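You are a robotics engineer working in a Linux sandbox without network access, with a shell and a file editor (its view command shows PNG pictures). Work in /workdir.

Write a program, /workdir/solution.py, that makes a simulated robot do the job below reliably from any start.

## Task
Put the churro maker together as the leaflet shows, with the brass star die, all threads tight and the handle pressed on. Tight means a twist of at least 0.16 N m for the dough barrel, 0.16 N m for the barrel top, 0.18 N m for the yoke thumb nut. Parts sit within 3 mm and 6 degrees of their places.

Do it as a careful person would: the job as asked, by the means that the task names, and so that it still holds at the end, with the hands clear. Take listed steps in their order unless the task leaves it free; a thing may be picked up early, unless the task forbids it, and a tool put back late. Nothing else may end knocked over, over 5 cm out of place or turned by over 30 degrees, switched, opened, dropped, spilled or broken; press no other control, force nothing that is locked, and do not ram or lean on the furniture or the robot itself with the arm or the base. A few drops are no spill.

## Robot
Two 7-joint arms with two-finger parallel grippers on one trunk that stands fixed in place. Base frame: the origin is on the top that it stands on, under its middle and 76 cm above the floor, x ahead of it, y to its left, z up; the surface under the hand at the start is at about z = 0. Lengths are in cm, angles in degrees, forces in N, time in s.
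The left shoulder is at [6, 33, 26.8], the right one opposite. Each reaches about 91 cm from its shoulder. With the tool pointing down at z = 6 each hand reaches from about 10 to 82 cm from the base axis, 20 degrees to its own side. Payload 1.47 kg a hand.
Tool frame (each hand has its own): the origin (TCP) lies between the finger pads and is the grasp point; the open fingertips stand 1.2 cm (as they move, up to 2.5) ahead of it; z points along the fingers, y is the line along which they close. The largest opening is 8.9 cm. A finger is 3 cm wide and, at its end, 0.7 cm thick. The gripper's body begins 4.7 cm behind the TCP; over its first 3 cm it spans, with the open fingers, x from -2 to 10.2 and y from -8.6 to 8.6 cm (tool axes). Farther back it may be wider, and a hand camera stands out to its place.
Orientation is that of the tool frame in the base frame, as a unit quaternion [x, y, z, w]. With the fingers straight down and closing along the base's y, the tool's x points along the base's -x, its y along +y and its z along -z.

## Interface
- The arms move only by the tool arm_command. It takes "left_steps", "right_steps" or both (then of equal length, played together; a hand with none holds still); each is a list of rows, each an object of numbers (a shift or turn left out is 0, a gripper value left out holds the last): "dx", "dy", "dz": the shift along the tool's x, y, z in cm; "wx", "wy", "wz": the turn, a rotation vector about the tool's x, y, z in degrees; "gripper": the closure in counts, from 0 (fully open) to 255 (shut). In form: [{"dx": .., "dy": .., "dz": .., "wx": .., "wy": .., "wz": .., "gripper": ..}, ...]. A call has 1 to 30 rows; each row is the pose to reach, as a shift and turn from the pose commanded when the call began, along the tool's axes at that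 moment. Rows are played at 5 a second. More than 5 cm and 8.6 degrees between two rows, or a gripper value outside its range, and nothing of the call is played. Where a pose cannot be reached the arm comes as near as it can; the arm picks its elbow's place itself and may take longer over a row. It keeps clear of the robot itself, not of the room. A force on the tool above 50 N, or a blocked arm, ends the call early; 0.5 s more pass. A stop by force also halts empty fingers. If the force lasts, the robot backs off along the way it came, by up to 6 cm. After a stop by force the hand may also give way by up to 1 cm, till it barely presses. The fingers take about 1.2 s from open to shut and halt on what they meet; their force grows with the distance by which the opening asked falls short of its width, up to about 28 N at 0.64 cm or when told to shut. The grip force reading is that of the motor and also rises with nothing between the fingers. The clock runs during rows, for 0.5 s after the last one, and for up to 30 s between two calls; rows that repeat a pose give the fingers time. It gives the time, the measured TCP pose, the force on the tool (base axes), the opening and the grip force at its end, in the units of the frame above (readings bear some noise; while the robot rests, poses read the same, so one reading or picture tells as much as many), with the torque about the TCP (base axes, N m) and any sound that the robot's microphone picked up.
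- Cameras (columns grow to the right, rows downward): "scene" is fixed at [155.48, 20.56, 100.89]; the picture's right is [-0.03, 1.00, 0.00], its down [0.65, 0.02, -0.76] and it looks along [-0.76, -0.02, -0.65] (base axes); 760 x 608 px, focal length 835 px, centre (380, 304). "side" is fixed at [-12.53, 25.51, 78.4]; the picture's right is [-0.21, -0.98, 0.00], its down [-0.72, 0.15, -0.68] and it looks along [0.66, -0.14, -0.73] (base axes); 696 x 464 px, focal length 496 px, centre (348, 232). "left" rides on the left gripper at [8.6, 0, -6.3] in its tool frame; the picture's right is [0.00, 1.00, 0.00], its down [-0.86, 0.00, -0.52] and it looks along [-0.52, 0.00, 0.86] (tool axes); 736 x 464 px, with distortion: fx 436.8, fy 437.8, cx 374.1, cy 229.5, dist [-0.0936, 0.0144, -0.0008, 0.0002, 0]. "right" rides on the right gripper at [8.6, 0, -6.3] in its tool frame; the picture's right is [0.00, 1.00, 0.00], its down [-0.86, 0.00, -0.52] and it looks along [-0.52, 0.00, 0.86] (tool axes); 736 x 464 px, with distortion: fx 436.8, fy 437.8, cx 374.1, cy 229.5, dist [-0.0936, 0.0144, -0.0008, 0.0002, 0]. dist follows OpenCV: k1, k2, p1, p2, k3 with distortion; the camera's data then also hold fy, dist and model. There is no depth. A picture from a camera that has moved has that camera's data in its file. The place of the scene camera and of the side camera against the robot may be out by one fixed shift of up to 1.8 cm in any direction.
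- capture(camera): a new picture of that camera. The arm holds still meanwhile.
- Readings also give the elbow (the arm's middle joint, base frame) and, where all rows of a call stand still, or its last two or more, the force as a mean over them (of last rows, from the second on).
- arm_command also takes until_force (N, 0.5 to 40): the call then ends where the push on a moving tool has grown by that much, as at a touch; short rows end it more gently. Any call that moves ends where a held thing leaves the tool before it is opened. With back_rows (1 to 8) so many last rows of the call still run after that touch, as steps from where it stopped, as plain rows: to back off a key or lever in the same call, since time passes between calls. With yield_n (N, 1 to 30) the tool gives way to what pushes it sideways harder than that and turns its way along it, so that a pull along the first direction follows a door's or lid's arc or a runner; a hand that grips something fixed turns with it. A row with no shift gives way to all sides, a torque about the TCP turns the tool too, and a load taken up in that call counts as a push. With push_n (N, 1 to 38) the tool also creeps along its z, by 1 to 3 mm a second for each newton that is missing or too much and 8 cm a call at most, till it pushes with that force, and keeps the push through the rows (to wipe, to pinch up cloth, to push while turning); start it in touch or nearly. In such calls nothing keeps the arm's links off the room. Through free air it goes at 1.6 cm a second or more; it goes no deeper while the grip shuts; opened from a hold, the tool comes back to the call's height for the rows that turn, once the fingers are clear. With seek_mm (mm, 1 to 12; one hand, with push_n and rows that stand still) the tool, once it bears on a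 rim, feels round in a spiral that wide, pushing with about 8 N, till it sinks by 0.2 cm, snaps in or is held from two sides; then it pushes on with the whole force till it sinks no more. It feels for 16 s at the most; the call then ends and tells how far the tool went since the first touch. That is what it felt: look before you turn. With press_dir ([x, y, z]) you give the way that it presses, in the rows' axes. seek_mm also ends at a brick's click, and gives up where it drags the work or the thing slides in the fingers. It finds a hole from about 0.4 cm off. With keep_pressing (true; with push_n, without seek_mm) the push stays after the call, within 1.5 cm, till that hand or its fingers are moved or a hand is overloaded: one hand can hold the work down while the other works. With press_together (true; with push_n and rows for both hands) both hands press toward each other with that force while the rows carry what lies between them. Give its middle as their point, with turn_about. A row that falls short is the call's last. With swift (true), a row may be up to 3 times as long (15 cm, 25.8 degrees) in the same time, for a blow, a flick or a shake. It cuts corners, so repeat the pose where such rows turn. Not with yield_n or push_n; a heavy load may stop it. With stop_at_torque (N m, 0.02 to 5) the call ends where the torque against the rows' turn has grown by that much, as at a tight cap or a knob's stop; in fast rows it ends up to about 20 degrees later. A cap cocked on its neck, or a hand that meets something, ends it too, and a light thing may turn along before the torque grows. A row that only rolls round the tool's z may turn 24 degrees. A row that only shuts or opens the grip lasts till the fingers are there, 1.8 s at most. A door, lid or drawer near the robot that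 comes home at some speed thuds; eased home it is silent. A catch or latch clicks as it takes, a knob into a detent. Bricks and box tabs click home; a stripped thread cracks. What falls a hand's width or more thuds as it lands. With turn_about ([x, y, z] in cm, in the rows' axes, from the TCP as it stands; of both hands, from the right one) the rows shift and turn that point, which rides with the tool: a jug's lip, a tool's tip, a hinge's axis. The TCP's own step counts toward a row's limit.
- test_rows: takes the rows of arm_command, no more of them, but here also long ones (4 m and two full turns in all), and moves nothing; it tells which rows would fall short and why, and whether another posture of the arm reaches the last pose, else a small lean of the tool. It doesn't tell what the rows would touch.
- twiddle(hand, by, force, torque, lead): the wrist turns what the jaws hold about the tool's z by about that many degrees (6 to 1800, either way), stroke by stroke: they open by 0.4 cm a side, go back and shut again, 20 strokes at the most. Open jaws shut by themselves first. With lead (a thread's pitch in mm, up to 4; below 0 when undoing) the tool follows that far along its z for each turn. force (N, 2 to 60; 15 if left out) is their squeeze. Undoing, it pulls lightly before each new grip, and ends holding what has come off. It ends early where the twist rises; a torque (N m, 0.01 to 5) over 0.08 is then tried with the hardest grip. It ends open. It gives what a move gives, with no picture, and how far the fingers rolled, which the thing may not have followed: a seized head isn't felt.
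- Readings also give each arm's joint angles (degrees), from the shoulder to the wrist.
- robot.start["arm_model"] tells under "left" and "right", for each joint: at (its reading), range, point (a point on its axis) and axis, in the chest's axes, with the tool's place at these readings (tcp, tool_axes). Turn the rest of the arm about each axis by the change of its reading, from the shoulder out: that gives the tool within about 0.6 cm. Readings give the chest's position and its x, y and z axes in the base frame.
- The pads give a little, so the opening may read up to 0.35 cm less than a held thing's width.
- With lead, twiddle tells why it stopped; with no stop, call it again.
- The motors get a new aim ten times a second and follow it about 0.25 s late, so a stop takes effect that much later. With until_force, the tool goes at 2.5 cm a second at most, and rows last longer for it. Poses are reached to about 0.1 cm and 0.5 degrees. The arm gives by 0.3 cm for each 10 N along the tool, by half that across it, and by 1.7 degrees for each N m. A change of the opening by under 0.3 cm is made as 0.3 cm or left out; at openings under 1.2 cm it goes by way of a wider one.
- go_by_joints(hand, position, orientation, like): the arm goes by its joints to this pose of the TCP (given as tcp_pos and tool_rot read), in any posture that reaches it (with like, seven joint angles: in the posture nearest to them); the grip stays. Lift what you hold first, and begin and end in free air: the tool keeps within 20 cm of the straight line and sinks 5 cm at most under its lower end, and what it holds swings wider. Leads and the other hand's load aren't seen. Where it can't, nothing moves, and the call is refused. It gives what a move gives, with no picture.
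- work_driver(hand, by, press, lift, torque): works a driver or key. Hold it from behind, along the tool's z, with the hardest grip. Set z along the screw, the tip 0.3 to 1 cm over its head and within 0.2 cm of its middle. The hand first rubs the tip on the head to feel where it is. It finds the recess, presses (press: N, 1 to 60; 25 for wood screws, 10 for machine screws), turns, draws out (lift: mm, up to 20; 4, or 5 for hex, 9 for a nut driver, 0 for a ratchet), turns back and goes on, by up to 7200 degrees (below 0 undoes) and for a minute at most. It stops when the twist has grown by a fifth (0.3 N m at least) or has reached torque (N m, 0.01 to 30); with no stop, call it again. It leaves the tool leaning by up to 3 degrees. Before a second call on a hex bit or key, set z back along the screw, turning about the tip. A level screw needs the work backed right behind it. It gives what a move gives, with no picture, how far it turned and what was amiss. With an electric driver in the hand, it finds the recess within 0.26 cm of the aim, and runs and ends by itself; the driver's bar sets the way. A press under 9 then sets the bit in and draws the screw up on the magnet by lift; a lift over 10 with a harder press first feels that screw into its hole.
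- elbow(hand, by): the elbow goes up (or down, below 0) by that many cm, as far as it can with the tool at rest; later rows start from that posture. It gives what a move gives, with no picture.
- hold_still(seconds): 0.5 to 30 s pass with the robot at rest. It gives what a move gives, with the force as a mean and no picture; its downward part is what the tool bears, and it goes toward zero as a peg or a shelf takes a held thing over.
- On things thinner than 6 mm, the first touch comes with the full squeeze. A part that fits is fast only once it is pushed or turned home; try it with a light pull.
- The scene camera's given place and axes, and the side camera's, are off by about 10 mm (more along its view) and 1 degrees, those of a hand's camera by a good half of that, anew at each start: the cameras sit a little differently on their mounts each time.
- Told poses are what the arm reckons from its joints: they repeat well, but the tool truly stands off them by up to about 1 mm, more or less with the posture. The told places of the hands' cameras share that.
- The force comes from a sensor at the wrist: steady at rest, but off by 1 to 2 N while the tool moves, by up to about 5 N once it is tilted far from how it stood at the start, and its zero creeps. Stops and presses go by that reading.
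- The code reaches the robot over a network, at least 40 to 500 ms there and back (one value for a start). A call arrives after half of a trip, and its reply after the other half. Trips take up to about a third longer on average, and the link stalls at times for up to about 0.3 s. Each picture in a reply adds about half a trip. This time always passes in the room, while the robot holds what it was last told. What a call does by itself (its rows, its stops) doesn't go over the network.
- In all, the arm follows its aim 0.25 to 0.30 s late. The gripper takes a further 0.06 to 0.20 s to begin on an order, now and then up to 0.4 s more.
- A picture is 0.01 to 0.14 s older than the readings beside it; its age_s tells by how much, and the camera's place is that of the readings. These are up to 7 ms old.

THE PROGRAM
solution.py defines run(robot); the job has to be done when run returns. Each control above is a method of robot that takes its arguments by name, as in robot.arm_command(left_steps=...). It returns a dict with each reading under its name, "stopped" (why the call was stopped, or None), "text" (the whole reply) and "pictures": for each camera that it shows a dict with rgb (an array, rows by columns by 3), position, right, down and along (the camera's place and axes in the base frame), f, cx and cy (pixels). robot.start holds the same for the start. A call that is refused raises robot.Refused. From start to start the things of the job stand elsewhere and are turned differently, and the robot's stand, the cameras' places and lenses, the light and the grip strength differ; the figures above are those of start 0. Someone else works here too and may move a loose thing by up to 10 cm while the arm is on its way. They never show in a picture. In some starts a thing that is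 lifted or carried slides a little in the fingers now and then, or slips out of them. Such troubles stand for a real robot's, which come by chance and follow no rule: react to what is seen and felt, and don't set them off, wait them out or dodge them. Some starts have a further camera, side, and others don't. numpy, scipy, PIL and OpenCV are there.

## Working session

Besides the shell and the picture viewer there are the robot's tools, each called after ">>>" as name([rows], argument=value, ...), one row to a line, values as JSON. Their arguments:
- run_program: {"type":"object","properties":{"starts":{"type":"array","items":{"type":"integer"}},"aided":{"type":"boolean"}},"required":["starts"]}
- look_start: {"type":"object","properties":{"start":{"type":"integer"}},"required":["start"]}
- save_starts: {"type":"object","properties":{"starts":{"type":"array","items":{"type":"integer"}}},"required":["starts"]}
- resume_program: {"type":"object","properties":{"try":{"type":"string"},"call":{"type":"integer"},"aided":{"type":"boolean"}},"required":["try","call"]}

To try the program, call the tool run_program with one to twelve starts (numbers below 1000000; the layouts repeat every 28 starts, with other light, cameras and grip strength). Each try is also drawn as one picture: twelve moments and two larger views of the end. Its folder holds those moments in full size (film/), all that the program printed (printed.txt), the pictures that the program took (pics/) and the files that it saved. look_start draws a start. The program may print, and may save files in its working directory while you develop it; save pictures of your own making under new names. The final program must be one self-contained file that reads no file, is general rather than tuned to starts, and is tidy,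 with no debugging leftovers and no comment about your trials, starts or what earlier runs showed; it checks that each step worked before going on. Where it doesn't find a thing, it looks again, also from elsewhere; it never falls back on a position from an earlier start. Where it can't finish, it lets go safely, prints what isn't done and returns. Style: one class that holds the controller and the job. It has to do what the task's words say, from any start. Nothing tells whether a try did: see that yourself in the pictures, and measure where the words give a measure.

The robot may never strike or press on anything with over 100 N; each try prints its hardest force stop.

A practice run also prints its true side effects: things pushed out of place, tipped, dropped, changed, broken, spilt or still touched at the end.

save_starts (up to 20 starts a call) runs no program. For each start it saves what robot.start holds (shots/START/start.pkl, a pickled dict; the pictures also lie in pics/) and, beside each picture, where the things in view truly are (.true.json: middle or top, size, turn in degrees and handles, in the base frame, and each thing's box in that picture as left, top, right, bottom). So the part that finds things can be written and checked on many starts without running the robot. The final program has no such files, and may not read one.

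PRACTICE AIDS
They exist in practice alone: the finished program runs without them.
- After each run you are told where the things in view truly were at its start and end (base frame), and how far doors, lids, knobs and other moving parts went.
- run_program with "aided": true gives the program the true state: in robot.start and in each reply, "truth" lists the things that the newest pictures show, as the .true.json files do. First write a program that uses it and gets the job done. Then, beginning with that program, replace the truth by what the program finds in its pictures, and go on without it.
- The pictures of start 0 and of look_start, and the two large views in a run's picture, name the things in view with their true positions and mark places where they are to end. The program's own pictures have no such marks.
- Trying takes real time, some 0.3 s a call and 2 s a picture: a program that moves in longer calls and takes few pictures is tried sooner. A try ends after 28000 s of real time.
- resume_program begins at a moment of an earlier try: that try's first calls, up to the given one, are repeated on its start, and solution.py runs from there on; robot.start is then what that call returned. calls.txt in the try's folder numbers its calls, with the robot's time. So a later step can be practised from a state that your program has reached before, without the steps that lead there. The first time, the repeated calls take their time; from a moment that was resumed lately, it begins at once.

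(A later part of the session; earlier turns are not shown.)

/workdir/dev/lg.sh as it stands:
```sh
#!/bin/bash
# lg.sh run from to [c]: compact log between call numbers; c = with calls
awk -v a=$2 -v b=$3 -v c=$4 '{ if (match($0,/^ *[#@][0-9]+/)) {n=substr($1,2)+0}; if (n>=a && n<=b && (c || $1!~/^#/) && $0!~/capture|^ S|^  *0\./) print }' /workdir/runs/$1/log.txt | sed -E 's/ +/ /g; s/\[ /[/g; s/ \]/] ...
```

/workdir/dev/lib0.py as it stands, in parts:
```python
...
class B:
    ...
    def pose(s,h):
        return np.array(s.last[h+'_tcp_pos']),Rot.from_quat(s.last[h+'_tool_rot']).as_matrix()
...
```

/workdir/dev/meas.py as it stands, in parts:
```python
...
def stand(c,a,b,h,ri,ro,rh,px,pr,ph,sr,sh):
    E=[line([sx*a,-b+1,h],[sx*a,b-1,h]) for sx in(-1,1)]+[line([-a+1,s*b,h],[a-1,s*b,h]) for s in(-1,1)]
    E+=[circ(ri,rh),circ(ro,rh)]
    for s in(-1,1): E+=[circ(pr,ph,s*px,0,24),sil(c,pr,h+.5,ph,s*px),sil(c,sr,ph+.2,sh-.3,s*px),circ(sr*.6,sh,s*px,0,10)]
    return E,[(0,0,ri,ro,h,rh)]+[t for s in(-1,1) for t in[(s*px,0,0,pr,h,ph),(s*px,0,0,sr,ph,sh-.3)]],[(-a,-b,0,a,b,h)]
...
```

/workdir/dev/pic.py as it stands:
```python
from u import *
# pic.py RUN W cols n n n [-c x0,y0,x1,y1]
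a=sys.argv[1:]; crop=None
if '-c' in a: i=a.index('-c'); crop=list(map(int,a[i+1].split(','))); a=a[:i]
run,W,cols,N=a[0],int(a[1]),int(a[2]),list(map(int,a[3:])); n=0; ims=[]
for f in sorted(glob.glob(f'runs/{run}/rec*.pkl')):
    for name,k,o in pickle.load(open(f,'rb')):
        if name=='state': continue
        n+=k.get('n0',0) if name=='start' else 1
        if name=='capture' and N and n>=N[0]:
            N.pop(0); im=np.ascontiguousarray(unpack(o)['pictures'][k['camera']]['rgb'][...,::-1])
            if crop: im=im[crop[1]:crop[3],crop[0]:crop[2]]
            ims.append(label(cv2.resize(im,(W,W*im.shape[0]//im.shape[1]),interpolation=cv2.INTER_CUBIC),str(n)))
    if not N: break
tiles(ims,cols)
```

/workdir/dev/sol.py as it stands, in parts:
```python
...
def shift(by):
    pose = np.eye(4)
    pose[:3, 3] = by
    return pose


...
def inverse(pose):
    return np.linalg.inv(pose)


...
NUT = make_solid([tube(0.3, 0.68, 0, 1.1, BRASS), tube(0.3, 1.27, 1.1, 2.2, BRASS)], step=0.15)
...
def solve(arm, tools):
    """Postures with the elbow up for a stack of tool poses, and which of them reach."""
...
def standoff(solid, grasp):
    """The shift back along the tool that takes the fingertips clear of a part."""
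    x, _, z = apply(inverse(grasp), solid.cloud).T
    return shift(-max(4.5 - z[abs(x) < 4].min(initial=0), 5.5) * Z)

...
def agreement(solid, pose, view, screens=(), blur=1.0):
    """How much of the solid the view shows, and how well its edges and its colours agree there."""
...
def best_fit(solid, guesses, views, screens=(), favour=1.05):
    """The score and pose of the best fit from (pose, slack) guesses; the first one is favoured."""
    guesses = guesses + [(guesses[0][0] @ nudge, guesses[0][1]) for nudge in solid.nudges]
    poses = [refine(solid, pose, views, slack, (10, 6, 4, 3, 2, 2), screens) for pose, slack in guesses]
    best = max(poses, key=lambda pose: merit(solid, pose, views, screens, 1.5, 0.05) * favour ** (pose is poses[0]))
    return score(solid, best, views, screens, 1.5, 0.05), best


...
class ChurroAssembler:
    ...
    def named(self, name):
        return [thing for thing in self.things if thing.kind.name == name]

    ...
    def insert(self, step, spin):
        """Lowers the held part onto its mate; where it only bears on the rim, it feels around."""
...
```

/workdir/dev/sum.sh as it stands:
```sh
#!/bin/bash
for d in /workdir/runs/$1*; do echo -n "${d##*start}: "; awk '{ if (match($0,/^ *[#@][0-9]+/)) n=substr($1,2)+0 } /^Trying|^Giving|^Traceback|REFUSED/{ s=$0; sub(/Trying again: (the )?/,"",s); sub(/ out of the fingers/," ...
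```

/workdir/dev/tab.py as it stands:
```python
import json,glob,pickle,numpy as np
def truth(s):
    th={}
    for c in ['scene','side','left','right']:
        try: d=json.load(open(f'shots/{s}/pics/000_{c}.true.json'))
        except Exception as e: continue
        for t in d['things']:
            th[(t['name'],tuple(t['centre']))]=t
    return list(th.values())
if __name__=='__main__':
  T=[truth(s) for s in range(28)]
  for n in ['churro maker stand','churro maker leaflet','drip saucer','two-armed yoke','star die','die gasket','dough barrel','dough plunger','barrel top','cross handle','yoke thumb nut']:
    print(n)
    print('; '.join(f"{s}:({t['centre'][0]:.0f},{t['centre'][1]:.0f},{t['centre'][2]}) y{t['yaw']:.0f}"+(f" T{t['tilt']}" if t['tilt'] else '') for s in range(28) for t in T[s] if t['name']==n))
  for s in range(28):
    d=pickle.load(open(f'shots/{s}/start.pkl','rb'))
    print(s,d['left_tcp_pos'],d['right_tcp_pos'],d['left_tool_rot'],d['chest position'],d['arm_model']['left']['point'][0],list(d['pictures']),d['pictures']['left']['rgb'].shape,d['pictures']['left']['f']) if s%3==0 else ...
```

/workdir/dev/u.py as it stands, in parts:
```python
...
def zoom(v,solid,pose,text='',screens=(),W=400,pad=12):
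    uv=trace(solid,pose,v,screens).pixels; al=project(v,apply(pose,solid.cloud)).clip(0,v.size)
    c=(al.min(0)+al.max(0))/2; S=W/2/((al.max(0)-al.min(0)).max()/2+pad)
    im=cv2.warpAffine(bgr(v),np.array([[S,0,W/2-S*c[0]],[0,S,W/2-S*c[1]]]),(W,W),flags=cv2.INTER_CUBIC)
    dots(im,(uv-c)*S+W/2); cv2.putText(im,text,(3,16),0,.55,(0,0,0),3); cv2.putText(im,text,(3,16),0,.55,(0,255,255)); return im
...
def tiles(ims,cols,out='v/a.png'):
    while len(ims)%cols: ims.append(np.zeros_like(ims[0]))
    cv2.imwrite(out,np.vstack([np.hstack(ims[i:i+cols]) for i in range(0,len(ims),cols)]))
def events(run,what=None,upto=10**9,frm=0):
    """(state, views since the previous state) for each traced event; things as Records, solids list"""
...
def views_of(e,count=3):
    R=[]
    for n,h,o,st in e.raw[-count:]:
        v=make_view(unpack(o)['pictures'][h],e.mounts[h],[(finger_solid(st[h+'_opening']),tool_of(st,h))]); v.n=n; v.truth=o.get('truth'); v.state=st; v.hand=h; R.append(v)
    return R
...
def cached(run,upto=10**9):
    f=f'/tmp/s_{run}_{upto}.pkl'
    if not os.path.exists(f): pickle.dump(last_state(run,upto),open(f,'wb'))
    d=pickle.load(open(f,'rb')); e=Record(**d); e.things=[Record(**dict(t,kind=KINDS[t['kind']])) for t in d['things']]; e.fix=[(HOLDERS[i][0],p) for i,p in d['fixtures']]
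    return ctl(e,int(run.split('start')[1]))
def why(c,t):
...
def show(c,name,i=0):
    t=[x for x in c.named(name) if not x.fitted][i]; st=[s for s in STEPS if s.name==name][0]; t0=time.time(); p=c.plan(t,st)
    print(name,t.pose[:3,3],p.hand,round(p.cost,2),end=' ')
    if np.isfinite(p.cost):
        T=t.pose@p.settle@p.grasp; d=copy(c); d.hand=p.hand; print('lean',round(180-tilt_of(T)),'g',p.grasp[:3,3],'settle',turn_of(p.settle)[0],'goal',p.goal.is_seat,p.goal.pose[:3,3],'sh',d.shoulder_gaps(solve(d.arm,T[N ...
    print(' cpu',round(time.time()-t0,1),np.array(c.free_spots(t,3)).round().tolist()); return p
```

>>> run_program(starts=[168,169,171,173,174,175,176,178,184,189,191,194], aided=true)

```text
start 168: the program ran to its end; ended at 776 s after 308 calls; force stops 0; side effects: none; picture: runs/023_start168/film.png
truly, at the start (base frame, cm): churro maker stand middle [51.5, 8.3, 4.4], turned 35.0 degrees; drip saucer middle [31.7, 0.0, 1.7], turned 39.0 degrees; two-armed yoke middle [15.3, 5.6, 1.8], turned 51.0 degrees; star die middle [22.4, -13.8, 1.6], turned -142.0 degrees; die gasket middle [24.0, -6.3, 1.9], turned 39.0 degrees; dough plunger middle [66.7, 39.5, 8.2], turned 39.0 degrees; yoke thumb nut middle [73.2, 10.0, 2.0], turned 56.0 degrees; yoke thumb nut middle [81.7, 29.0, 2.0], turned -153.0 degrees; dough barrel middle [65.5, 28.2, 3.6], turned 91.0 degrees; barrel top middle [75.1, 46.6, 1.1], turned -29.0 degrees; cross handle middle [73.2, 33.1, 2.0], turned -42.0 degrees; churro maker leaflet middle [35.4, 43.4, 13.3], turned 42.0 degrees; plain die middle [38.1, -7.7, 2.6], turned 39.0 degrees; churro die board middle [27.2, -2.4, 1.2], turned 39.0 degrees; churro barrel board middle [69.8, 27.9, 0.7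], turned 39.0 degrees
truly, at the end (base frame, cm): churro maker stand middle [51.5, 8.3, 4.4], turned 35.0 degrees; drip saucer middle [51.5, 8.3, 2.6], turned -121.0 degrees; two-armed yoke middle [51.5, 8.4, 7.5], turned -145.0 degrees; star die middle [22.4, -13.8, 1.6], turned -142.0 degrees; die gasket middle [24.0, -6.3, 1.9], turned 39.0 degrees; dough plunger middle [66.7, 39.5, 8.2], turned 39.0 degrees; yoke thumb nut middle [54.2, -3.5, 1.1], turned -9.0 degrees; yoke thumb nut middle [81.7, 29.0, 2.0], turned -153.0 degrees; dough barrel middle [63.1, 28.2, 3.6], turned 175.0 degrees; barrel top middle [75.1, 46.6, 1.1], turned -29.0 degrees; cross handle middle [73.2, 33.1, 2.0], turned -42.0 degrees; churro maker leaflet middle [35.4, 43.4, 13.3], turned 42.0 degrees
Giving up: the thumb nut didn't get into its place. Not fitted: thumb nut, thumb nut, star die, gasket, barrel, plunger, barrel toEND sim 776 real 1292 cpu 455 calls 308

start 169: the program ran to its end; ended at 1211 s after 601 calls; force stops 0; side effects: none; picture: runs/023_start169/film.png
truly, at the start (base frame, cm): churro maker stand middle [53.3, 36.5, 4.4], turned 32.0 degrees; drip saucer middle [39.3, 23.2, 1.7], turned 55.0 degrees; two-armed yoke middle [22.3, 26.5, 1.8], turned 146.0 degrees; star die middle [46.4, 3.6, 1.6], turned 105.0 degrees; die gasket middle [33.6, 15.0, 1.9], turned 55.0 degrees; dough plunger middle [71.5, 56.5, 8.2], turned -165.0 degrees; yoke thumb nut middle [55.0, 72.7, 2.0], turned 12.0 degrees; yoke thumb nut middle [66.6, 73.6, 2.0], turned -140.0 degrees; dough barrel middle [54.7, 64.3, 6.4], turned 55.0 degrees; barrel top middle [79.9, 72.4, 1.1], turned -95.0 degrees; cross handle middle [64.9, 64.2, 2.0],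 turned -133.0 degrees; churro maker leaflet middle [27.2, 68.5, 13.3], turned 45.0 degrees; plain die middle [47.5, 17.5, 2.6], turned 55.0 degrees; churro die board middle [35.6, 19.7, 1.2], turned 55.0 degrees; churro barrel board middle [65.5, 62.3, 0.7], turned 55.0 degrees
truly, at the end (base frame, cm): churro maker stand middle [53.3, 36.5, 4.4], turned 32.0 degrees; drip saucer middle [53.2, 36.4, 2.6], turned -168.0 degrees; two-armed yoke middle [53.3, 36.5, 7.5], turned -148.0 degrees; star die middle [53.3, 36.6, 7.7], turned 141.0 degrees; die gasket middle [53.3, 36.5, 9.2], turned 68.0 degrees; dough plunger middle [53.3, 36.6, 16.8], turned -173.0 degrees; yoke thumb nut middle [48.0, 33.2, 8.7], turned -172.0 degrees; yoke thumb nut middle [58.5, 39.8, 8.7], turned -171.0 degrees; dough barrel middle [53.3, 36.5, 13.2], turned 97.0 degrees; barrel top middle [53.3, 36.5, 18.9], turned -173.0 degrees; cross handle middle [53.3, 36.6, 24.0], turned -148.0 degrees; churro die board middle [35.6, 19.7, 1.2], turned 55.0 degrees; plain die middle [47.5, 17.5, 2.6], turned 55.0 degrees
END sim 1211 real 1569 cpu 97 calls 601

start 171: the program ran to its end; ended at 1507 s after 761 calls; force stops 0; side effects: none; picture: runs/023_start171/film.png
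truly, at the start (base frame, cm): churro maker stand middle [51.5, 16.0, 4.4], turned 36.0 degrees; drip saucer middle [34.0, 1.1, 1.7], turned 36.0 degrees; two-armed yoke middle [16.0, 7.0, 1.8], turned -138.0 degrees; star die middle [22.2, -15.1, 1.6], turned 131.0 degrees; die gasket middle [25.9, -4.7, 1.9], turned 36.0 degrees; dough plunger middle [74.6, 45.7, 7.3], turned 44.0 degrees; yoke thumb nut middle [52.8, 37.5, 1.1], turned -143.0 degrees; yoke thumb nut middle [71.6, 22.7, 2.0], turned -49.0 degrees; dough barrel middle [62.1, 34.9, 6.4], turned 36.0 degrees; barrel top middle [79.3, 29.4, 2.0], turned 162.0 degrees; cross handle middle [86.4, 22.8, 2.0], turned 33.0 degrees; churro maker leaflet middle [37.4, 45.8, 13.3], turned 33.0 degrees; plain die middle [39.9, -7.0, 2.6], turned 36.0 degrees; churro die board middle [29.4, -1.0, 1.2], turned 36.0 degrees; churro barrel board middle [71.6, 29.4, 0.7], turned 36.0 degrees
truly, at the end (base frame, cm): churro maker stand middle [51.5, 16.0, 4.4], turned 36.0 degrees; drip saucer middle [51.4, 16.0, 2.6], turned -78.0 degrees; two-armed yoke middle [51.5, 16.0, 7.5], turned -144.0 degrees; star die middle [51.5, 16.0, 7.7], turned 122.0 degrees; die gasket middle [51.5, 16.0, 9.2], turned 84.0 degrees; dough plunger middle [51.5, 16.0, 16.8], turned 5.0 degrees; yoke thumb nut middle [46.4, 12.4, 8.7], turned 136.0 degrees; yoke thumb nut middle [56.5, 19.6, 8.7], turned -68.0 degrees; dough barrel middle [51.5, 16.0, 13.2], turned -10.0 degrees; barrel top middle [51.5, 16.0, 18.8], turned 147.0 degrees; cross handle middle [51.5, 16.0, 24.0], turned 36.0 degrees; churro maker leaflet middle [37.4, 45.8, 13.3], turned 33.0 degrees
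Trying again: the gasket slipped out of the fingers.
END sim 1506 real 1905 cpu 107 calls 761

start 173: the program ran to its end; ended at 1427 s after 660 calls; force stops 0; side effects: none; picture: runs/023_start173/film.png
truly, at the start (base frame, cm): churro maker stand middle [50.7, 32.7, 4.4], turned 51.0 degrees; drip saucer middle [39.2, 15.2, 1.7], turned 48.0 degrees; two-armed yoke middle [22.3, 19.6, 1.8], turned -85.0 degrees; star die middle [43.1, -5.3, 1.8], turned -119.0 degrees; die gasket middle [32.4, 7.8, 1.9], turned 48.0 degrees; dough plunger middle [61.0, 58.4, 8.2], turned -173.0 degrees; yoke thumb nut middle [63.9, 69.8, 1.1], turned 108.0 degrees; yoke thumb nut middle [70.9, 60.8, 2.0], turned 147.0 degrees; dough barrel middle [69.0, 48.4, 3.6], turned -103.0 degrees; barrel top middle [85.7, 57.8, 1.1], turned 117.0 degrees; cross handle middle [80.0, 38.7, 2.0], turned -146.0 degrees; churro maker leaflet middle [33.2, 60.6, 13.3], turned 42.0 degrees; plain die middle [46.5, 8.4, 2.6], turned 48.0 degrees; churro die board middle [35.0, 12.2, 1.2], turned 48.0 degrees; churro barrel board middle [70.2, 50.5, 0.7], turned 48.0 degrees
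truly, at the end (base frame, cm): churro maker stand middle [50.7, 32.7, 4.4], turned 51.0 degrees; drip saucer middle [50.7, 32.7, 2.6], turned 129.0 degrees; two-armed yoke middle [50.7, 32.7, 7.5], turned 51.0 degrees; star die middle [50.7, 32.8, 7.7], turned -93.0 degrees; die gasket middle [50.7, 32.8, 9.2], turned 90.0 degrees; dough plunger middle [50.7, 32.8, 16.8], turned -47.0 degrees; yoke thumb nut middle [54.6, 37.6, 8.7], turned 122.0 degrees; yoke thumb nut middle [46.8, 27.9, 8.7], turned 172.0 degrees; dough barrel middle [50.7, 32.7, 13.2], turned 112.0 degrees; barrel top middle [50.7, 32.7, 18.8], turned 109.0 degrees; cross handle middle [50.7, 32.8, 24.0], turned -128.0 degrees; churro maker leaflet middle [33.2, 60.6, 13.3], turned 42.0 degrees; churro die board middle [35.0, 12.2, 1.2], turned 48.0 degrees
END sim 1427 real 1843 cpu 116 calls 660

start 174: the program ran to its end; ended at 1536 s after 775 calls; force stops 0; side effects: none; picture: runs/023_start174/film.png
truly, at the start (base frame, cm): churro maker stand middle [45.4, 36.0, 4.4], turned 48.0 degrees; drip saucer middle [33.7, 21.6, 1.7], turned 60.0 degrees; two-armed yoke middle [18.3, 21.0, 1.8], turned 107.0 degrees; star die middle [44.3, 6.1, 1.6], turned -14.0 degrees; die gasket middle [28.7, 13.0, 1.9], turned 60.0 degrees; dough plunger middle [54.9, 78.9, 7.3], turned -2.0 degrees; yoke thumb nut middle [57.4, 53.2, 2.0], turned 150.0 degrees; yoke thumb nut middle [66.2, 60.4, 2.0], turned -136.0 degrees; dough barrel middle [57.6, 61.9, 3.6], turned -175.0 degrees; barrel top middle [65.6, 52.9, 2.0], turned 167.0 degrees; cross handle middle [65.3, 72.8, 1.7], turned 31.0 degrees; plain die middle [42.4, 16.6, 2.6], turned 60.0 degrees; churro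 maker leaflet middle [19.3, 65.4, 13.3], turned 67.0 degrees; churro die board middle [30.3, 17.8, 1.2], turned 60.0 degrees
truly, at the end (base frame, cm): churro maker stand middle [45.4, 36.1, 4.4], turned 48.0 degrees; drip saucer middle [45.5, 36.0, 2.6], turned 123.0 degrees; two-armed yoke middle [45.3, 36.0, 7.5], turned -132.0 degrees; star die middle [45.3, 36.0, 7.7], turned 15.0 degrees; die gasket middle [45.3, 36.0, 9.2], turned 104.0 degrees; dough plunger middle [45.3, 36.1, 16.8], turned -90.0 degrees; yoke thumb nut middle [41.2, 31.5, 8.7], turned 125.0 degrees; yoke thumb nut middle [49.5, 40.6, 8.7], turned -157.0 degrees; dough barrel middle [45.3, 36.0, 13.2], turned -42.0 degrees; barrel top middle [45.3, 36.0, 18.8], turned 163.0 degrees; cross handle middle [45.3, 36.1, 24.0], turned 48.0 degrees; plain die middle [42.4, 16.6, 2.6], turned 60.0 degrees; churro die board middle [30.3, 17.8, 1.2], turned 60.0 degrees
Trying again: the gasket has turned in the fingers.
END sim 1536 real 1992 cpu 150 calls 775

start 175: the program ran to its end; ended at 1374 s after 655 calls; force stops 0; side effects: none; picture: runs/023_start175/film.png
truly, at the start (base frame, cm): churro maker stand middle [47.0, 17.4, 4.4], turned 35.0 degrees; drip saucer middle [33.4, 4.3, 1.7], turned 42.0 degrees; two-armed yoke middle [15.4, 9.1, 1.8], turned -113.0 degrees; star die middle [20.4, -8.4, 1.6], turned -160.0 degrees; die gasket middle [25.9, -2.3, 1.9], turned 42.0 degrees; dough plunger middle [79.8, 48.4, 7.3], turned -81.0 degrees; yoke thumb nut middle [60.6, 30.9, 2.0], turned 5.0 degrees; yoke thumb nut middle [71.4, 28.6, 2.0], turned -127.0 degrees; dough barrel middle [58.5, 39.6, 3.6], turned -81.0 degrees; barrel top middle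 [86.6, 38.2, 1.1], turned 69.0 degrees; cross handle middle [74.6, 37.0, 2.0], turned 132.0 degrees; churro maker leaflet middle [32.9, 50.8, 13.3], turned 39.0 degrees; plain die middle [40.1, -3.1, 2.6], turned 42.0 degrees; churro die board middle [29.0, 1.8, 1.2], turned 42.0 degrees
truly, at the end (base frame, cm): churro maker stand middle [47.0, 17.4, 4.4], turned 35.0 degrees; drip saucer middle [47.0, 17.4, 2.6], turned -28.0 degrees; two-armed yoke middle [47.0, 17.4, 7.5], turned -145.0 degrees; star die middle [47.0, 17.4, 7.7], turned 175.0 degrees; die gasket middle [47.1, 17.4, 9.2], turned 77.0 degrees; dough plunger middle [47.1, 17.4, 16.8], turned -121.0 degrees; yoke thumb nut middle [41.9, 13.9, 8.7], turned -15.0 degrees; yoke thumb nut middle [52.1, 21.0, 8.7], turned 155.0 degrees; dough barrel middle [47.0, 17.4, 13.2], turned -52.0 degrees; barrel top middle [47.0, 17.4, 18.8], turned -157.0 degrees; cross handle middle [47.1, 17.4, 24.0], turned 35.0 degrees; churro maker leaflet middle [32.9, 50.8, 13.3], turned 39.0 degrees
END sim 1374 real 1795 cpu 113 calls 655

start 176: the program ran to its end; ended at 1069 s after 590 calls; force stops 0; side effects: none; picture: runs/023_start176/film.png
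truly, at the start (base frame, cm): churro maker stand middle [46.0, 38.1, 4.4], turned 45.0 degrees; drip saucer middle [31.9, 22.5, 1.7], turned 59.0 degrees; two-armed yoke middle [20.3, 5.1, 0.9], turned -28.0 degrees; star die middle [37.2, 11.4, 2.5], turned 105.0 degrees; die gasket middle [26.9, 13.9, 1.9], turned 59.0 degrees; dough plunger middle [63.9, 69.0, 8.2], turned 126.0 degrees; yoke thumb nut middle [49.6, 55.5, 2.0], turned 140.0 degrees; yoke thumb nut middle [70.6, 65.8, 2.0], turned -169.0 degrees; dough barrel middle [44.1, 64.7, 6.4], turned 59.0 degrees; barrel top middle [57.2, 60.2, 2.0], turned 34.0 degrees; cross handle middle [59.1, 76.9, 1.6], turned -147.0 degrees; plain die middle [40.6, 17.4, 2.6], turned 59.0 degrees; churro maker leaflet middle [16.3, 65.3, 13.3], turned 58.0 degrees; churro die board middle [28.5, 18.7, 1.2], turned 59.0 degrees; churro barrel board middle [55.0, 63.5, 0.7], turned 59.0 degrees
truly, at the end (base frame, cm): churro maker stand middle [46.0, 38.0, 4.4], turned 46.0 degrees; drip saucer middle [46.1, 38.0, 2.6], turned 135.0 degrees; two-armed yoke middle [46.0, 38.0, 7.5], turned 46.0 degrees; star die middle [46.1, 38.0, 7.7], turned 120.0 degrees; die gasket middle [46.1, 38.0, 9.2], turned 118.0 degrees; dough plunger middle [46.1, 38.0, 16.8], turned -70.0 degrees; yoke thumb nut middle [41.7, 33.6, 8.7], turned -1.0 degrees; yoke thumb nut middle [50.4, 42.4, 8.7], turned -64.0 degrees; dough barrel middle [46.0, 38.0, 13.2], turned -20.0 degrees; barrel top middle [46.0, 38.0, 18.9], turned 17.0 degrees; cross handle middle [46.1, 38.0, 24.0], turned -135.0 degrees; plain die middle [40.6, 17.4, 2.6], turned 59.0 degrees; churro die board middle [28.5, 18.7, 1.2], turned 59.0 degrees
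END sim 1069 real 1460 cpu 85 calls 590

start 178: the program ran to its end; ended at 1104 s after 621 calls; force stops 0; side effects: none; picture: runs/023_start178/film.png
truly, at the start (base frame, cm): churro maker stand middle [46.3, 18.9, 4.4], turned 57.0 degrees; drip saucer middle [35.1, 4.4, 1.7], turned 44.0 degrees; two-armed yoke middle [18.8, 7.9, 1.8], turned -49.0 degrees; star die middle [41.4, -13.2, 1.6], turned -89.0 degrees; die gasket middle [27.9, -2.6, 1.9], turned 44.0 degrees; dough plunger middle [65.9, 43.7, 8.2], turned -92.0 degrees; yoke thumb nut middle [65.6, 33.2, 2.0], turned -40.0 degrees; yoke thumb nut middle [84.3, 30.8, 2.0], turned 123.0 degrees; dough barrel middle [58.1, 41.8, 6.4], turned 44.0 degrees; barrel top middle [72.7, 52.6, 1.1], turned -126.0 degrees; cross handle middle [77.8, 36.5, 2.0], turned 119.0 degrees; churro maker leaflet middle [33.0, 50.9, 13.3], turned 39.0 degrees; plain die middle [42.0, -2.8, 2.6], turned 44.0 degrees; churro die board middle [30.8, 1.6, 1.2], turned 44.0 degrees; churro barrel board middle [68.2, 37.7, 0.7], turned 44.0 degrees
truly, at the end (base frame, cm): churro maker stand middle [46.3, 18.9, 4.4], turned 57.0 degrees; drip saucer middle [46.2, 18.9, 2.6], turned 175.0 degrees; two-armed yoke middle [46.3, 19.0, 7.5], turned 57.0 degrees; star die middle [46.3, 18.9, 7.7], turned 72.0 degrees; die gasket middle [46.3, 18.9, 9.2], turned 71.0 degrees; dough plunger middle [46.3, 19.0, 16.8], turned -4.0 degrees; yoke thumb nut middle [42.9, 13.7, 8.7], turned -3.0 degrees; yoke thumb nut middle [49.7, 24.1, 8.7], turned 93.0 degrees; dough barrel middle [46.3, 19.0, 13.2], turned 72.0 degrees; barrel top middle [46.3, 19.0, 18.8], turned -78.0 degrees; cross handle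 middle [46.3, 19.0, 24.0], turned 57.0 degrees; churro maker leaflet middle [33.0, 50.9, 13.3], turned 39.0 degrees
Trying again: the barrel slipped out of the fingers.
END sim 1104 real 1524 cpu 110 calls 621

start 184: the program ran to its end; ended at 2172 s after 979 calls; force stops 0; side effects: none; picture: runs/023_start184/film.png
truly, at the start (base frame, cm): churro maker stand middle [54.9, 0.3, 4.4], turned 58.0 degrees; drip saucer middle [36.9, -12.1, 1.7], turned 48.0 degrees; two-armed yoke middle [24.3, -25.7, 0.9], turned -43.0 degrees; star die middle [35.5, -23.5, 2.5], turned 38.0 degrees; die gasket middle [30.1, -19.5, 1.9], turned 48.0 degrees; dough plunger middle [86.5, 32.7, 1.1], turned -10.0 degrees; yoke thumb nut middle [81.6, 12.1, 1.1], turned -129.0 degrees; yoke thumb nut middle [71.4, 41.7, 1.1], turned -1.0 degrees; dough barrel middle [57.1, 28.9, 3.6], turned 31.0 degrees; barrel top middle [74.0, 12.6, 2.0], turned 40.0 degrees; cross handle middle [67.9, 18.6, 2.0], turned -109.0 degrees; plain die middle [44.3, -18.8, 2.6], turned 48.0 degrees; churro die board middle [32.8, -15.1, 1.2], turned 48.0 degrees; churro maker leaflet middle [31.5, 33.4, 13.3], turned 45.0 degrees
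truly, at the end (base frame, cm): churro maker stand middle [54.9, 0.3, 4.4], turned 58.0 degrees; drip saucer middle [55.0, 0.3, 2.6], turned 15.0 degrees; two-armed yoke middle [55.0, 0.3, 7.5], turned 58.0 degrees; star die middle [55.0, 0.3, 7.7], turned 37.0 degrees; die gasket middle [55.0, 0.3, 9.2], turned 49.0 degrees; dough plunger middle [55.0, 0.3, 16.8], turned 50.0 degrees; yoke thumb nut middle [51.6, -4.9, 8.7], turned 71.0 degrees; yoke thumb nut middle [58.2, 5.5, 8.7], turned -67.0 degrees; dough barrel middle [55.0, 0.3, 13.2], turned -126.0 degrees; barrel top middle [55.0, 0.3, 18.8], turned 16.0 degrees; cross handle middle [55.0, 0.3, 24.0], turned -123.0 degrees; churro maker leaflet middle [32.9, 32.3, 13.3], turned 49.0 degrees
Trying again: the plunger slipped out of the fingers.
END sim 2172 real 2719 cpu 344 calls 979

start 189: the program ran to its end; ended at 1418 s after 682 calls; force stops 1, the hardest at 50 N; side effects: none; picture: runs/023_start189/film.png
truly, at the start (base frame, cm): churro maker stand middle [45.1, 32.5, 4.4], turned 64.0 degrees; drip saucer middle [34.5, 13.3, 1.7], turned 54.0 degrees; two-armed yoke middle [20.5, 0.7, 0.9], turned -35.0 degrees; star die middle [17.5, 19.5, 2.5], turned 19.0 degrees; die gasket middle [28.6, 5.2, 1.9], turned 54.0 degrees; dough plunger middle [59.7, 63.6, 8.2], turned 59.0 degrees; yoke thumb nut middle [72.7, 37.9, 1.1], turned 106.0 degrees; yoke thumb nut middle [78.5, 44.3, 1.2], turned 55.0 degrees; dough barrel middle [47.1, 56.8, 3.6], turned 175.0 degrees; barrel top middle [78.1, 55.5, 1.5], turned -165.0 degrees; cross handle middle [63.8, 52.7, 2.0], turned -98.0 degrees; plain die middle [42.6, 7.3, 2.6], turned 54.0 degrees; churro maker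 leaflet middle [24.9, 57.1, 13.3], turned 57.0 degrees; churro die board middle [30.8, 9.8, 1.2], turned 54.0 degrees; churro barrel board middle [61.5, 51.7, 0.7], turned 54.0 degrees
truly, at the end (base frame, cm): churro maker stand middle [45.1, 32.6, 4.4], turned 65.0 degrees; drip saucer middle [45.2, 32.5, 2.6], turned -122.0 degrees; two-armed yoke middle [45.2, 32.6, 7.5], turned 65.0 degrees; star die middle [45.2, 32.6, 7.7], turned 67.0 degrees; die gasket middle [45.2, 32.6, 9.3], turned 106.0 degrees; dough plunger middle [45.2, 32.6, 16.8], turned 93.0 degrees; yoke thumb nut middle [42.5, 27.0, 8.7], turned 0.0 degrees; yoke thumb nut middle [47.8, 38.2, 8.7], turned 49.0 degrees; dough barrel middle [45.2, 32.6, 13.2], turned -79.0 degrees; barrel top middle [78.1, 55.5, 1.5], turned -165.0 degrees; cross handle middle [63.8, 52.7, 2.0], turned -98.0 degrees; churro maker leaflet middle [24.9, 57.1, 13.3], turned 57.0 degrees
Giving up: the barrel top didn't get into its place. Not fitted: barrel top, handle.
END sim 1417 real 1752 cpu 182 calls 682

start 191: the program ran to its end; ended at 1347 s after 653 calls; force stops 0; side effects: none; picture: runs/023_start191/film.png
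truly, at the start (base frame, cm): churro maker stand middle [49.7, 31.6, 4.4], turned 70.0 degrees; drip saucer middle [35.4, 18.9, 1.7], turned 53.0 degrees; two-armed yoke middle [20.1, 18.4, 1.8], turned -142.0 degrees; star die middle [40.2, 4.4, 2.5], turned -9.0 degrees; die gasket middle [29.4, 10.9, 1.9], turned 53.0 degrees; dough plunger middle [61.5, 76.1, 7.3], turned -121.0 degrees; yoke thumb nut middle [69.1, 44.5, 2.0], turned 77.0 degrees; yoke thumb nut middle [73.8, 47.8, 2.0], turned 95.0 degrees; dough barrel middle [52.5, 64.6, 3.8], turned 13.0 degrees; barrel top middle [65.4, 51.8, 2.0], turned 106.0 degrees; cross handle middle [79.3, 64.7, 1.1], turned 101.0 degrees; plain die middle [43.4, 12.9, 2.6], turned 53.0 degrees; churro maker leaflet middle [24.9, 64.7, 13.3], turned 46.0 degrees; churro die board middle [31.6, 15.5, 1.2], turned 53.0 degrees; churro barrel board middle [62.8, 57.1, 0.7], turned 53.0 degrees
truly, at the end (base frame, cm): churro maker stand middle [49.7, 31.5, 4.4], turned 70.0 degrees; drip saucer middle [49.7, 31.5, 2.6], turned 9.0 degrees; two-armed yoke middle [49.6, 31.5, 7.5], turned -110.0 degrees; star die middle [49.7, 31.5, 7.7], turned 78.0 degrees; die gasket middle [49.7, 31.5, 9.2], turned 93.0 degrees; dough plunger middle [49.6, 31.4, 16.8], turned -171.0 degrees; yoke thumb nut middle [47.5, 25.7, 8.7], turned 153.0 degrees; yoke thumb nut middle [51.8, 37.4, 8.7], turned 5.0 degrees; dough barrel middle [49.6, 31.5, 13.2], turned -37.0 degrees; barrel top middle [49.6, 31.5, 18.9], turned 170.0 degrees; cross handle middle [49.6, 31.4, 24.0], turned -110.0 degrees; plain die middle [43.4, 12.9, 2.6], turned 53.0 degrees; churro die board middle [31.6, 15.5, 1.2], turned 53.0 degrees
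Trying again: the fingers met something on the way to the thumb nut.
END sim 1347 real 1763 cpu 127 calls 653

start 194: the program ran to its end; ended at 1187 s after 639 calls; force stops 0; side effects: none; picture: runs/023_start194/film.png
truly, at the start (base frame, cm): churro maker stand middle [49.9, 7.4, 4.4], turned 59.0 degrees; drip saucer middle [41.1, -13.4, 1.7], turned 57.0 degrees; two-armed yoke middle [23.8, -16.8, 1.8], turned -97.0 degrees; star die middle [48.3, -27.2, 2.5], turned 0.0 degrees; die gasket middle [35.6, -21.8, 1.9], turned 57.0 degrees; dough plunger middle [69.6, 43.6, 7.3], turned 119.0 degrees; yoke thumb nut middle [73.8, 11.4, 2.0], turned 44.0 degrees; yoke thumb nut middle [79.1, 17.9, 2.0], turned -164.0 degrees; dough barrel middle [52.4, 30.3, 3.5], turned 125.0 degrees; barrel top middle [69.2, 23.8, 2.0], turned 145.0 degrees; cross handle middle [65.6, 36.2, 2.0], turned -54.0 degrees; churro maker leaflet middle [26.5, 32.4, 13.3], turned 58.0 degrees; churro die board middle [37.5, -17.1, 1.2], turned 57.0 degrees; plain die middle [49.5, -18.9, 2.6], turned 57.0 degrees; churro barrel board middle [65.8, 26.6, 0.7], turned 57.0 degrees
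truly, at the end (base frame, cm): churro maker stand middle [49.9, 7.4, 4.4], turned 58.0 degrees; drip saucer middle [50.0, 7.3, 2.6], turned 145.0 degrees; two-armed yoke middle [50.0, 7.4, 7.5], turned -121.0 degrees; star die middle [50.0, 7.4, 7.7], turned 27.0 degrees; die gasket middle [50.0, 7.3, 9.2], turned 92.0 degrees; dough plunger middle [49.9, 7.5, 16.8], turned 41.0 degrees; yoke thumb nut middle [46.7, 2.1, 8.7], turned 22.0 degrees; yoke thumb nut middle [53.2, 12.7, 8.7], turned -41.0 degrees; dough barrel middle [50.0, 7.4, 13.2], turned -82.0 degrees; barrel top middle [50.0, 7.4, 18.8], turned 105.0 degrees; cross handle middle [49.9, 7.5, 24.0], turned 58.0 degrees; churro maker leaflet middle [26.5, 32.4, 13.3], turned 58.0 degrees; capper bell middle [-14.0, -46.9, 26.5], slid to -0.0 (shut 0.0, open 2.0); capper lever middle [-15.6, -49.4, 50.7], turned to -80.0 degrees (shut -80.0, open 20.0)
truly, parts that move: capper bell slides from 0 (shut) to 20 (open) mm: -0 at the start, -0 to -0 on the way, -0 at the end; capper lever turns from -80 (shut) to 20 (open) degrees: -80 at the start, -80 to -80 on the way, -80 at the end
END sim 1186 real 1665 cpu 130 calls 639
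```

```bash
cd /workdir; dev/sum.sh 023; dev/lg.sh 023_start168 108 190 | cut -c1-130 | head -40; echo; dev/lg.sh 023_start189 556 600 | head -20
```

```text
168: 98 yoke slipped. 167 thumb nut slipped. 193 fingers met something on the way to the thumb nut. 209 thumb nut slipped. 220 thumb nut isn't where it was. 241 thumb nut can't be gripped where it seems to lie. + + + + + + + + 306 Giving up: the thumb nut didn't get into its place.  
169: 487 down (590 snap) 593 press 
171: (389 thud) 389 gasket slipped. 397 LOST 702 down (749 snap) 751 press 
173: 295 down 403 down 525 down (649 snap) 652 press 
174: 94 down 140 thumb nut slipped. 148 LOST 155 LOST 195   #195 REFUSED go_by_joints it found no way there; nothing m 203 down 224 down 458 gasket has turned in the fingers. 466 down 557 down (764 snap) 767 press 
175: 421 down 541 down (645 snap) 647 press 
176: (580 snap) 582 press 
178: 286 down (389 thud) 389 barrel slipped. (610 snap) 613 press 
184: 113 down 158 fingers met something on the way to the thumb nut. + 194 down 416 gasket slipped. + (487 thud) + 577 down 592 barrel slipped. 691 fingers met something on the way to the plunger. + + 740 down 761 down (782 thud) 782 plunger slipped. 804 down + (969 snap) 971 press 
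189: 90 fingers didn't get the yoke. + 125 down 256 down 271   #271 REFUSED go_by_joints it found no way there; nothing m 279 down 466 down 575 a pose is out of reach. + + + + + + + + + + + + + 680 Giving up: the barrel top didn't get into its place.  
191: 130 fingers met something on the way to the thumb nut. 397 down 418 down 608 down (642 snap) 645 press 
194: 220 down 418 down (629 snap) 631 press 
@113 inspect: =.77 drip saucer rel[.04 -.05 1.95] err[.08 -.01 .15] [.68 .5 .77 .77 .39 .59 .71 .68]
@113 plan: left cost.48 lean0/4 g[-. -. 2.1] seat
@120 inspect: =.70 yoke tilt4.4 err[.05 .04 .09] ttilt4 [.52 .7 .7 .85 .81]
@120 plan: left cost.47 lean0/4 g[-. -. 2.1] seat
@129 held: [. -.03 2.13] ax[.19 -.01] yoke tilt.3 rel[.02 -. 9.9] err[.02 .01 -.] ttilt1 [.49]
@131 line_up: seat[51.49 8.36] off[. .] [.49 .65]
@133 held: [-.03 -.06 2.13] ax[.08 -.08] yoke tilt.1 rel[.02 -.02 9.87] err[.02 .06 .07] ttilt1 [.49]
@144 insert: True z6.72 [.49 .65 .49]
@153 inspect: =.76 yoke rel[.02 .01 6.66] err[.01 -.03 .06] [.83 .06 .06 .57 .75 .76 .82 .79 .73]
@153 plan: left cost.48 lean0/1 g[-. . 3.6] seat
@160 inspect: =.81 thumb nut err[-.02 -. .09] [.64 .81 .81 .48 .55]
@160 plan: left cost.45 lean0/0 g[-. . 3.6] seat
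Trying again: the thumb nut slipped out of the fingers.
@175 inspect: =.71 thumb nut tilt65.5 err[-. .04 .1] ttilt65 [.55 .71 .02 .]
@182 inspect: =.74 yoke rel[.04 .02 6.68] err[. -.04 .08] [.82 .05 .13 .56 .76 .74 .8 .68 .07 .44]
@182 plan: left cost4.49 lean30/37 g[-1.82 -.49 3.11] [52.98 26.32 .]
@189 inspect: =.69 thumb nut tilt66.3 err[-. .03 .04] ttilt65 [.55 .69 .63]
@189 plan: left cost4.71 lean45/24 g[-1.42 -.38 3.12] [31.98 2.32 .9]

@559 insert: True z9.51 [.77 .64 .77]
@568 inspect: =.61 plunger rel[.02 -.06 9.49] err[-.03 . -.01] [.76 .16 .12 .15 .11 .61 .61]
@568 plan: left cost2.58 lean30/20 g[-.13 -. 2.82] [54.11 52.11 .9]
@575 inspect: =.83 barrel top tilt9.4 err[-.09 .02 .1] ttilt9 [.65 .83 .83 .69]
@575 plan: left cost1.39 lean15/7 g[.4 -.23 2.53] seat
Trying again: a pose is out of reach.
@576 plan: left cost1.69 lean15/7 g[.4 -.23 2.53] seat
@583 inspect: =.83 barrel top tilt9.3 err[-.09 .03 .08] ttilt9 [.66 .83 .83 .68]
@583 plan: left cost1.68 lean15/7 g[.4 -.23 2.53] seat
Trying again: a pose is out of reach.
@584 plan: left cost1.98 lean15/7 g[.4 -.23 2.53] seat
@591 inspect: =.83 barrel top tilt9.3 err[-.09 .02 .07] ttilt9 [.66 .83 .83 .64]
@591 plan: left cost1.97 lean15/7 g[.4 -.23 2.53] seat
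Trying again: a pose is out of reach.
@592 plan: left cost2.27 lean15/7 g[.4 -.23 2.53] seat
@599 inspect: =.84 barrel top tilt9.2 err[-.09 .02 .08] ttilt9 [.66 .84 .84 .65]
@599 plan: left cost2.27 lean15/7 g[.4 -.23 2.53] seat
Trying again: a pose is out of reach.
@600 plan: left cost2.57 lean15/7 g[.4 -.23 2.53] seat
```

```bash
cd /workdir; dev/lg.sh 023_start168 190 250 | cut -c1-130; grep -E "^ *#(8[7-9]|90|91|10[1-5]) " runs/023_start189/log.txt | grep -v capture | cut -c1-170; grep -E "^@(8[0-9]|9[0-9]|1[01][0-9]) .*plan" runs/023_start189/log.txt; cat > /tmp/a.py <<'E'
import sys,re; sys.path.insert(0,'/workdir/dev')
from u import *
c=cached('023_start189',575); p=show(c,'barrel top'); t=c.named('barrel top')[0]
T=t.pose@p.grasp; b=standoff(t.kind.solid,p.grasp); print(b[:3,3]); print(solve(c.arm,np.array([T,T@b,T@shift(-7*Z),shift(3.5*Z)@T])))
c=cached('023_start168',250); t=min(c.named('thumb nut'),key=lambda t:t.pose[0,3]); why(c,t); print((inverse(c.stand.pose)@t.pose))
E
python3 /tmp/a.py; python3 dev/pic.py 023_start168 640 2 219 236 238 240
```

```text
Trying again: the fingers met something on the way to the thumb nut.
@195 plan: left cost5.72 lean30/38 g[-1.88 -.5 3.22] [31.98 2.32 .9]
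@202 inspect: =.71 thumb nut tilt66.1 err[.01 .04 .04] ttilt65 [.55 .71 .64]
@202 plan: left cost5.73 lean30/37 g[-1.82 -.49 3.11] [52.98 26.32 .]
Trying again: the thumb nut slipped out of the fingers.
@217 inspect: =.75 thumb nut tilt179.5 err[.01 -.05 .1] ttilt180 [.56 .55 .75]
@217 plan: left cost15.09 lean120/60 g[-1.11 1.11 -.29] [31.44 1.4 2.17]
Trying again: the thumb nut isn't where it was.
@221 plan: right cost15.38 lean120/60 g[.41 1.51 -.29] [31.44 3.3 2.17]
@234 calibrate_closely: [.32 -.17 .08] [.28 .52 .26] stand rel[. . .] err[-.15 .1 -.05]
@241 inspect: =.68 thumb nut tilt179.3 err[-.24 -.15 -.1] ttilt180 [.5 .68 . -1.]
@241 plan: NONE
Trying again: the thumb nut can't be gripped where it seems to lie.
@249 inspect: =.62 thumb nut tilt177.9 err[-.07 -.02 -.2] ttilt180 [.42 -1. -1. .04 .62 .52]
@249 plan: NONE
Trying again: the thumb nut can't be gripped where it seems to lie.
  #88 arm l t173 p[19.51,0.82,7.25] q[66,-6,1,153,0,33,62] F[-0.7,0.1,-0.5] Tz0.01 w6.95/0.0 
  #89 arm l t176 p[19.59,0.8,2.87] q[65,2,2,154,0,23,62] F[-0.6,-0.1,-0.3] Tz0.01 w6.95/0.2 
  #90 arm l t179 p[19.64,0.64,3.24] q[66,2,2,154,-1,24,63] F[-1.8,0.5,9.0] Tz0.01 w5.08/16.6 
  #91 arm l t180 p[19.58,0.76,3.26] q[66,2,2,154,-1,24,62] F[-0.2,-0.3,-0.3] Tz0.01 w7.24/0.0 
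  #102 arm l t210 p[19.53,0.72,7.16] q[62,-6,5,153,1,32,62] F[-0.7,0.1,-0.4] Tz0.01 w6.98/0.1 
  #103 arm l t213 p[19.48,0.74,2.79] q[62,3,5,154,0,23,62] F[-0.4,-0.5,-0.3] Tz0.01 w6.98/0.0 
  #104 arm l t215 p[19.52,0.65,3.3] q[62,2,5,154,0,25,63] F[-1.2,0.1,-2.6] Tz0.02 w5.04/16.1 stopped in row 1 (left hand): th
  #105 arm l t217 p[19.56,0.58,3.26] q[62,2,5,153,0,24,63] F[-0.3,-0.4,-0.4] Tz0.01 w7.24/0.0 
@85 t160 plan: left cost2.15 lean0/0 g[0.78 0.45 2.81] seat []
@92 t182 plan: left cost2.78 lean0/0 g[0.78 0.45 2.69] seat []
@99 t198 plan: left cost2.66 lean0/0 g[0.78 0.45 2.69] seat []
@106 t218 plan: left cost3.17 lean0/0 g[-4.7  0.   2.8] [27.13 -7.93  0.03] []
@113 t236 plan: left cost3.17 lean0/0 g[-4.7  0.   2.8] [27.13 -7.93  0.03] []
barrel top [77.9  55.38  0.51] left 4.08 lean 7 g [ 0.4  -0.23  2.53] settle 0.0 goal True [45.11 32.61 18.43] sh [5.] cpu 1.1 [[54.0, 52.0, 1.0], [63.0, 33.0, 0.0], [68.0, 42.0, 1.0]]
[-0.  -0.  -5.5]
(array([[-18.28,  86.  ,   0.39,  28.  ,   2.05,  74.57,  10.77],
       [-18.49,  74.69,   0.35,  28.  ,   2.15,  74.33,  10.57],
       [-18.55,  73.01,   0.34,  28.  ,   2.15,  75.33,  10.56],
       [-18.34,  67.73,   0.36,  38.12,   2.16,  67.6 ,  10.51]]), array([False, False, False, False]))
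thumb nut [ 1.    0.    0.02  0.02  0.03 -1.   54.11 -3.56  2.  ]
  left 0.7
  right 0.7
  spots [[32.0, 2.0, 1.0], [44.0, 20.0, 0.0], [53.0, 26.0, 0.0]]
[[  0.81  -0.59   0.03  -4.77]
 [ -0.59  -0.81   0.02 -11.31]
 [  0.02  -0.03  -1.     2.  ]
 [  0.     0.     0.     1.  ]]
```

View /workdir/v/a.png

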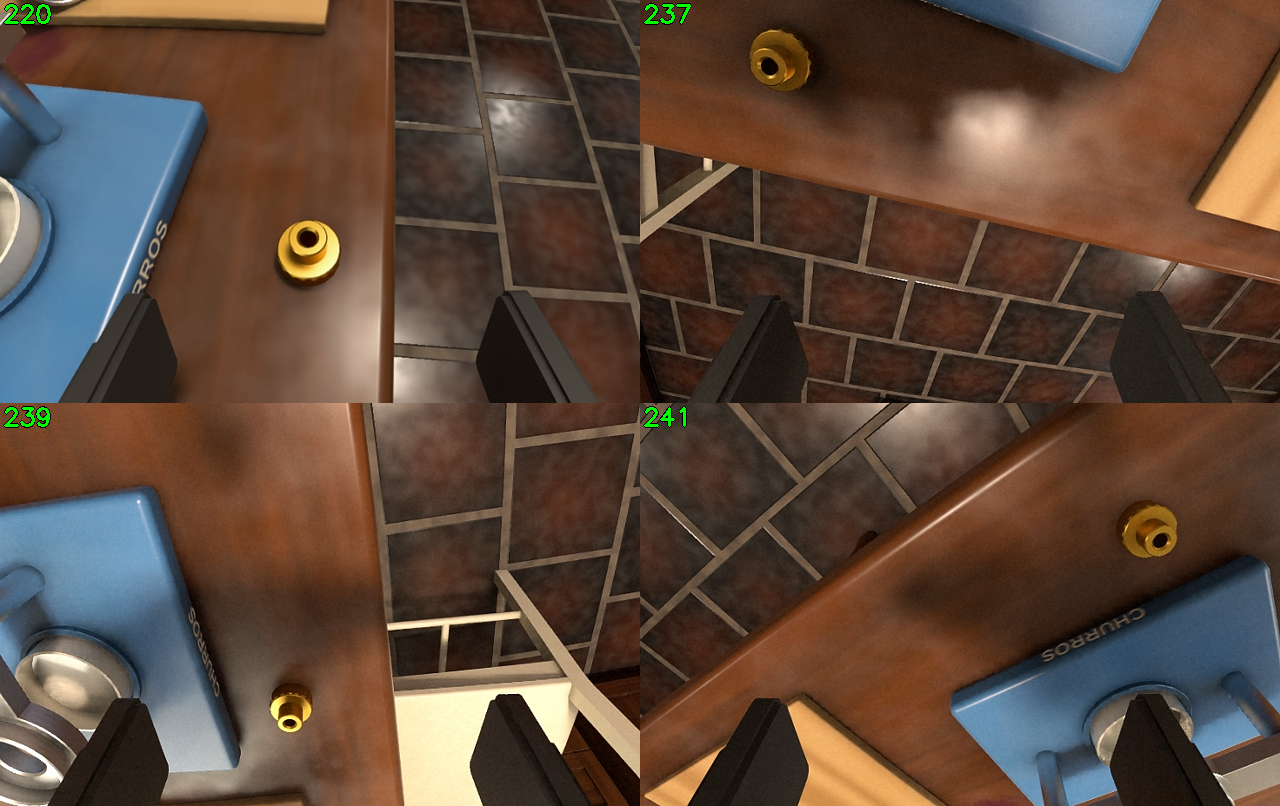

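```bash
cd /workdir; grep -E "^ *[#@](189|19[0-4]) " runs/023_start168/log.txt | grep -v capture | cut -c1-190;  grep -E "^ *[#@](12[6-9]|13[01]) " runs/023_start191/log.txt | grep -v capture | cut -c1-190; grep -E "^ *[#@](21[7-9]|220) " runs/023_start168/log.txt | cut -c1-200; cat > /tmp/a.py <<'E'
import sys,re; sys.path.insert(0,'/workdir/dev')
from u import *
e=events('023_start168',None,222,220)[0]; v=views_of(e,1)[0]; t=min([t for t in e.things if t.kind.name=='thumb nut'],key=lambda t:t.pose[0,3])
print(v.n,e.what, agreement(NUT,t.pose,v,blur=1.5)); s,p=best_fit(NUT,[(t.pose,[0.08, 0.08, 0.01, 0.02, 0.02, 1])],[v]); print(s,(p-t.pose)[:3,3],agreement(NUT,p,v,blur=1.5))
tiles([zoom(v,NUT,t.pose),zoom(v,NUT,p)],2)
E
python3 /tmp/a.py
```

```text
@189 t306 inspect: =0.69 thumb nut at[63.9   6.33  1.14] tilt66.3 err[-0.    0.03  0.04] ttilt65 [0.55 0.69 0.63]
@189 t306 plan: left cost4.71 lean45/24 g[-1.42 -0.38  3.12] [31.98  2.32  0.9 ] []
  #190 go_ l t314 p[63.09,9.74,8.28] q[13,32,4,102,32,39,-54] F[-0.1,-0.2,-0.1] Tz0.03 w8.87/0.1 
  #192 arm l t315 p[63.23,9.49,7.36] q[13,33,4,102,32,38,-55] F[-0.3,0.0,0.2] Tz0.04 w3.81/0.0 
  #193 arm l t318 p[63.49,7.95,4.04] q[14,38,6,100,33,36,-55] F[0.3,-0.7,0.4] Tz0.03 w3.81/0.4 stopped in row 13 (left hand): t
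  #194 arm l t320 p[63.45,8.03,3.98] q[14,38,6,100,33,36,-55] F[0.1,0.3,-0.2] Tz0.01 w6.01/0.0 
@126 t227 inspect: =0.82 thumb nut at[69.11 44.45  2.03] tilt0.0 err[ 0.01 -0.05  0.03] ttilt0 [0.66 0.82 0.82 0.82 0.76]
@126 t227 plan: left cost0.06 lean0/0 g[0.  0.  3.6] seat []
  #127 go_ l t233 p[69.12,44.45,10.03] q[-11,41,1,80,-1,59,-39] F[0.0,-0.1,-0.1] Tz0.0 w8.88/0.0 
  #129 arm l t236 p[69.06,44.54,9.0] q[-11,42,1,80,-1,58,-39] F[-0.2,0.0,0.0] Tz0.01 w3.75/0.0 
  #130 arm l t239 p[69.16,44.49,5.38] q[-11,45,1,81,-1,54,-40] F[-0.4,-0.4,0.1] Tz0.0 w3.75/0.1 stopped in row 13 (left hand): t
  #131 arm l t240 p[69.19,44.49,5.47] q[-11,45,1,81,-1,54,-40] F[-0.2,0.0,0.0] Tz0.0 w5.95/0.1 
  #217 capture left
@217 t365 inspect: =0.75 thumb nut at[63.01 -0.55  1.2 ] tilt179.5 err[ 0.01 -0.05  0.1 ] ttilt180 [0.56 0.55 0.75]
@217 t365 plan: left cost15.09 lean120/60 g[-1.11  1.11 -0.29] [31.44  1.4   2.17] []
  #218 go_ l t381 p[58.49,-4.95,15.35] q[59,47,-8,76,-55,78,121] F[-0.5,-0.5,-0.9] Tz0.04 w8.87/0.1 
  #219 go_ l t382 p[58.52,-4.98,5.42] q[59,58,-8,73,-55,73,128] F[-0.2,0.0,-0.8] Tz0.04 w8.87/0.1 
  #220 capture left
220 recover (np.float64(1.0), np.float64(0.019744395611839743), np.float64(0.07457048816657219))
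0.00897596821586424 [-0. -0. -0.] (np.float64(1.0), np.float64(0.019050541015343245), np.float64(0.07302163333052014))
```

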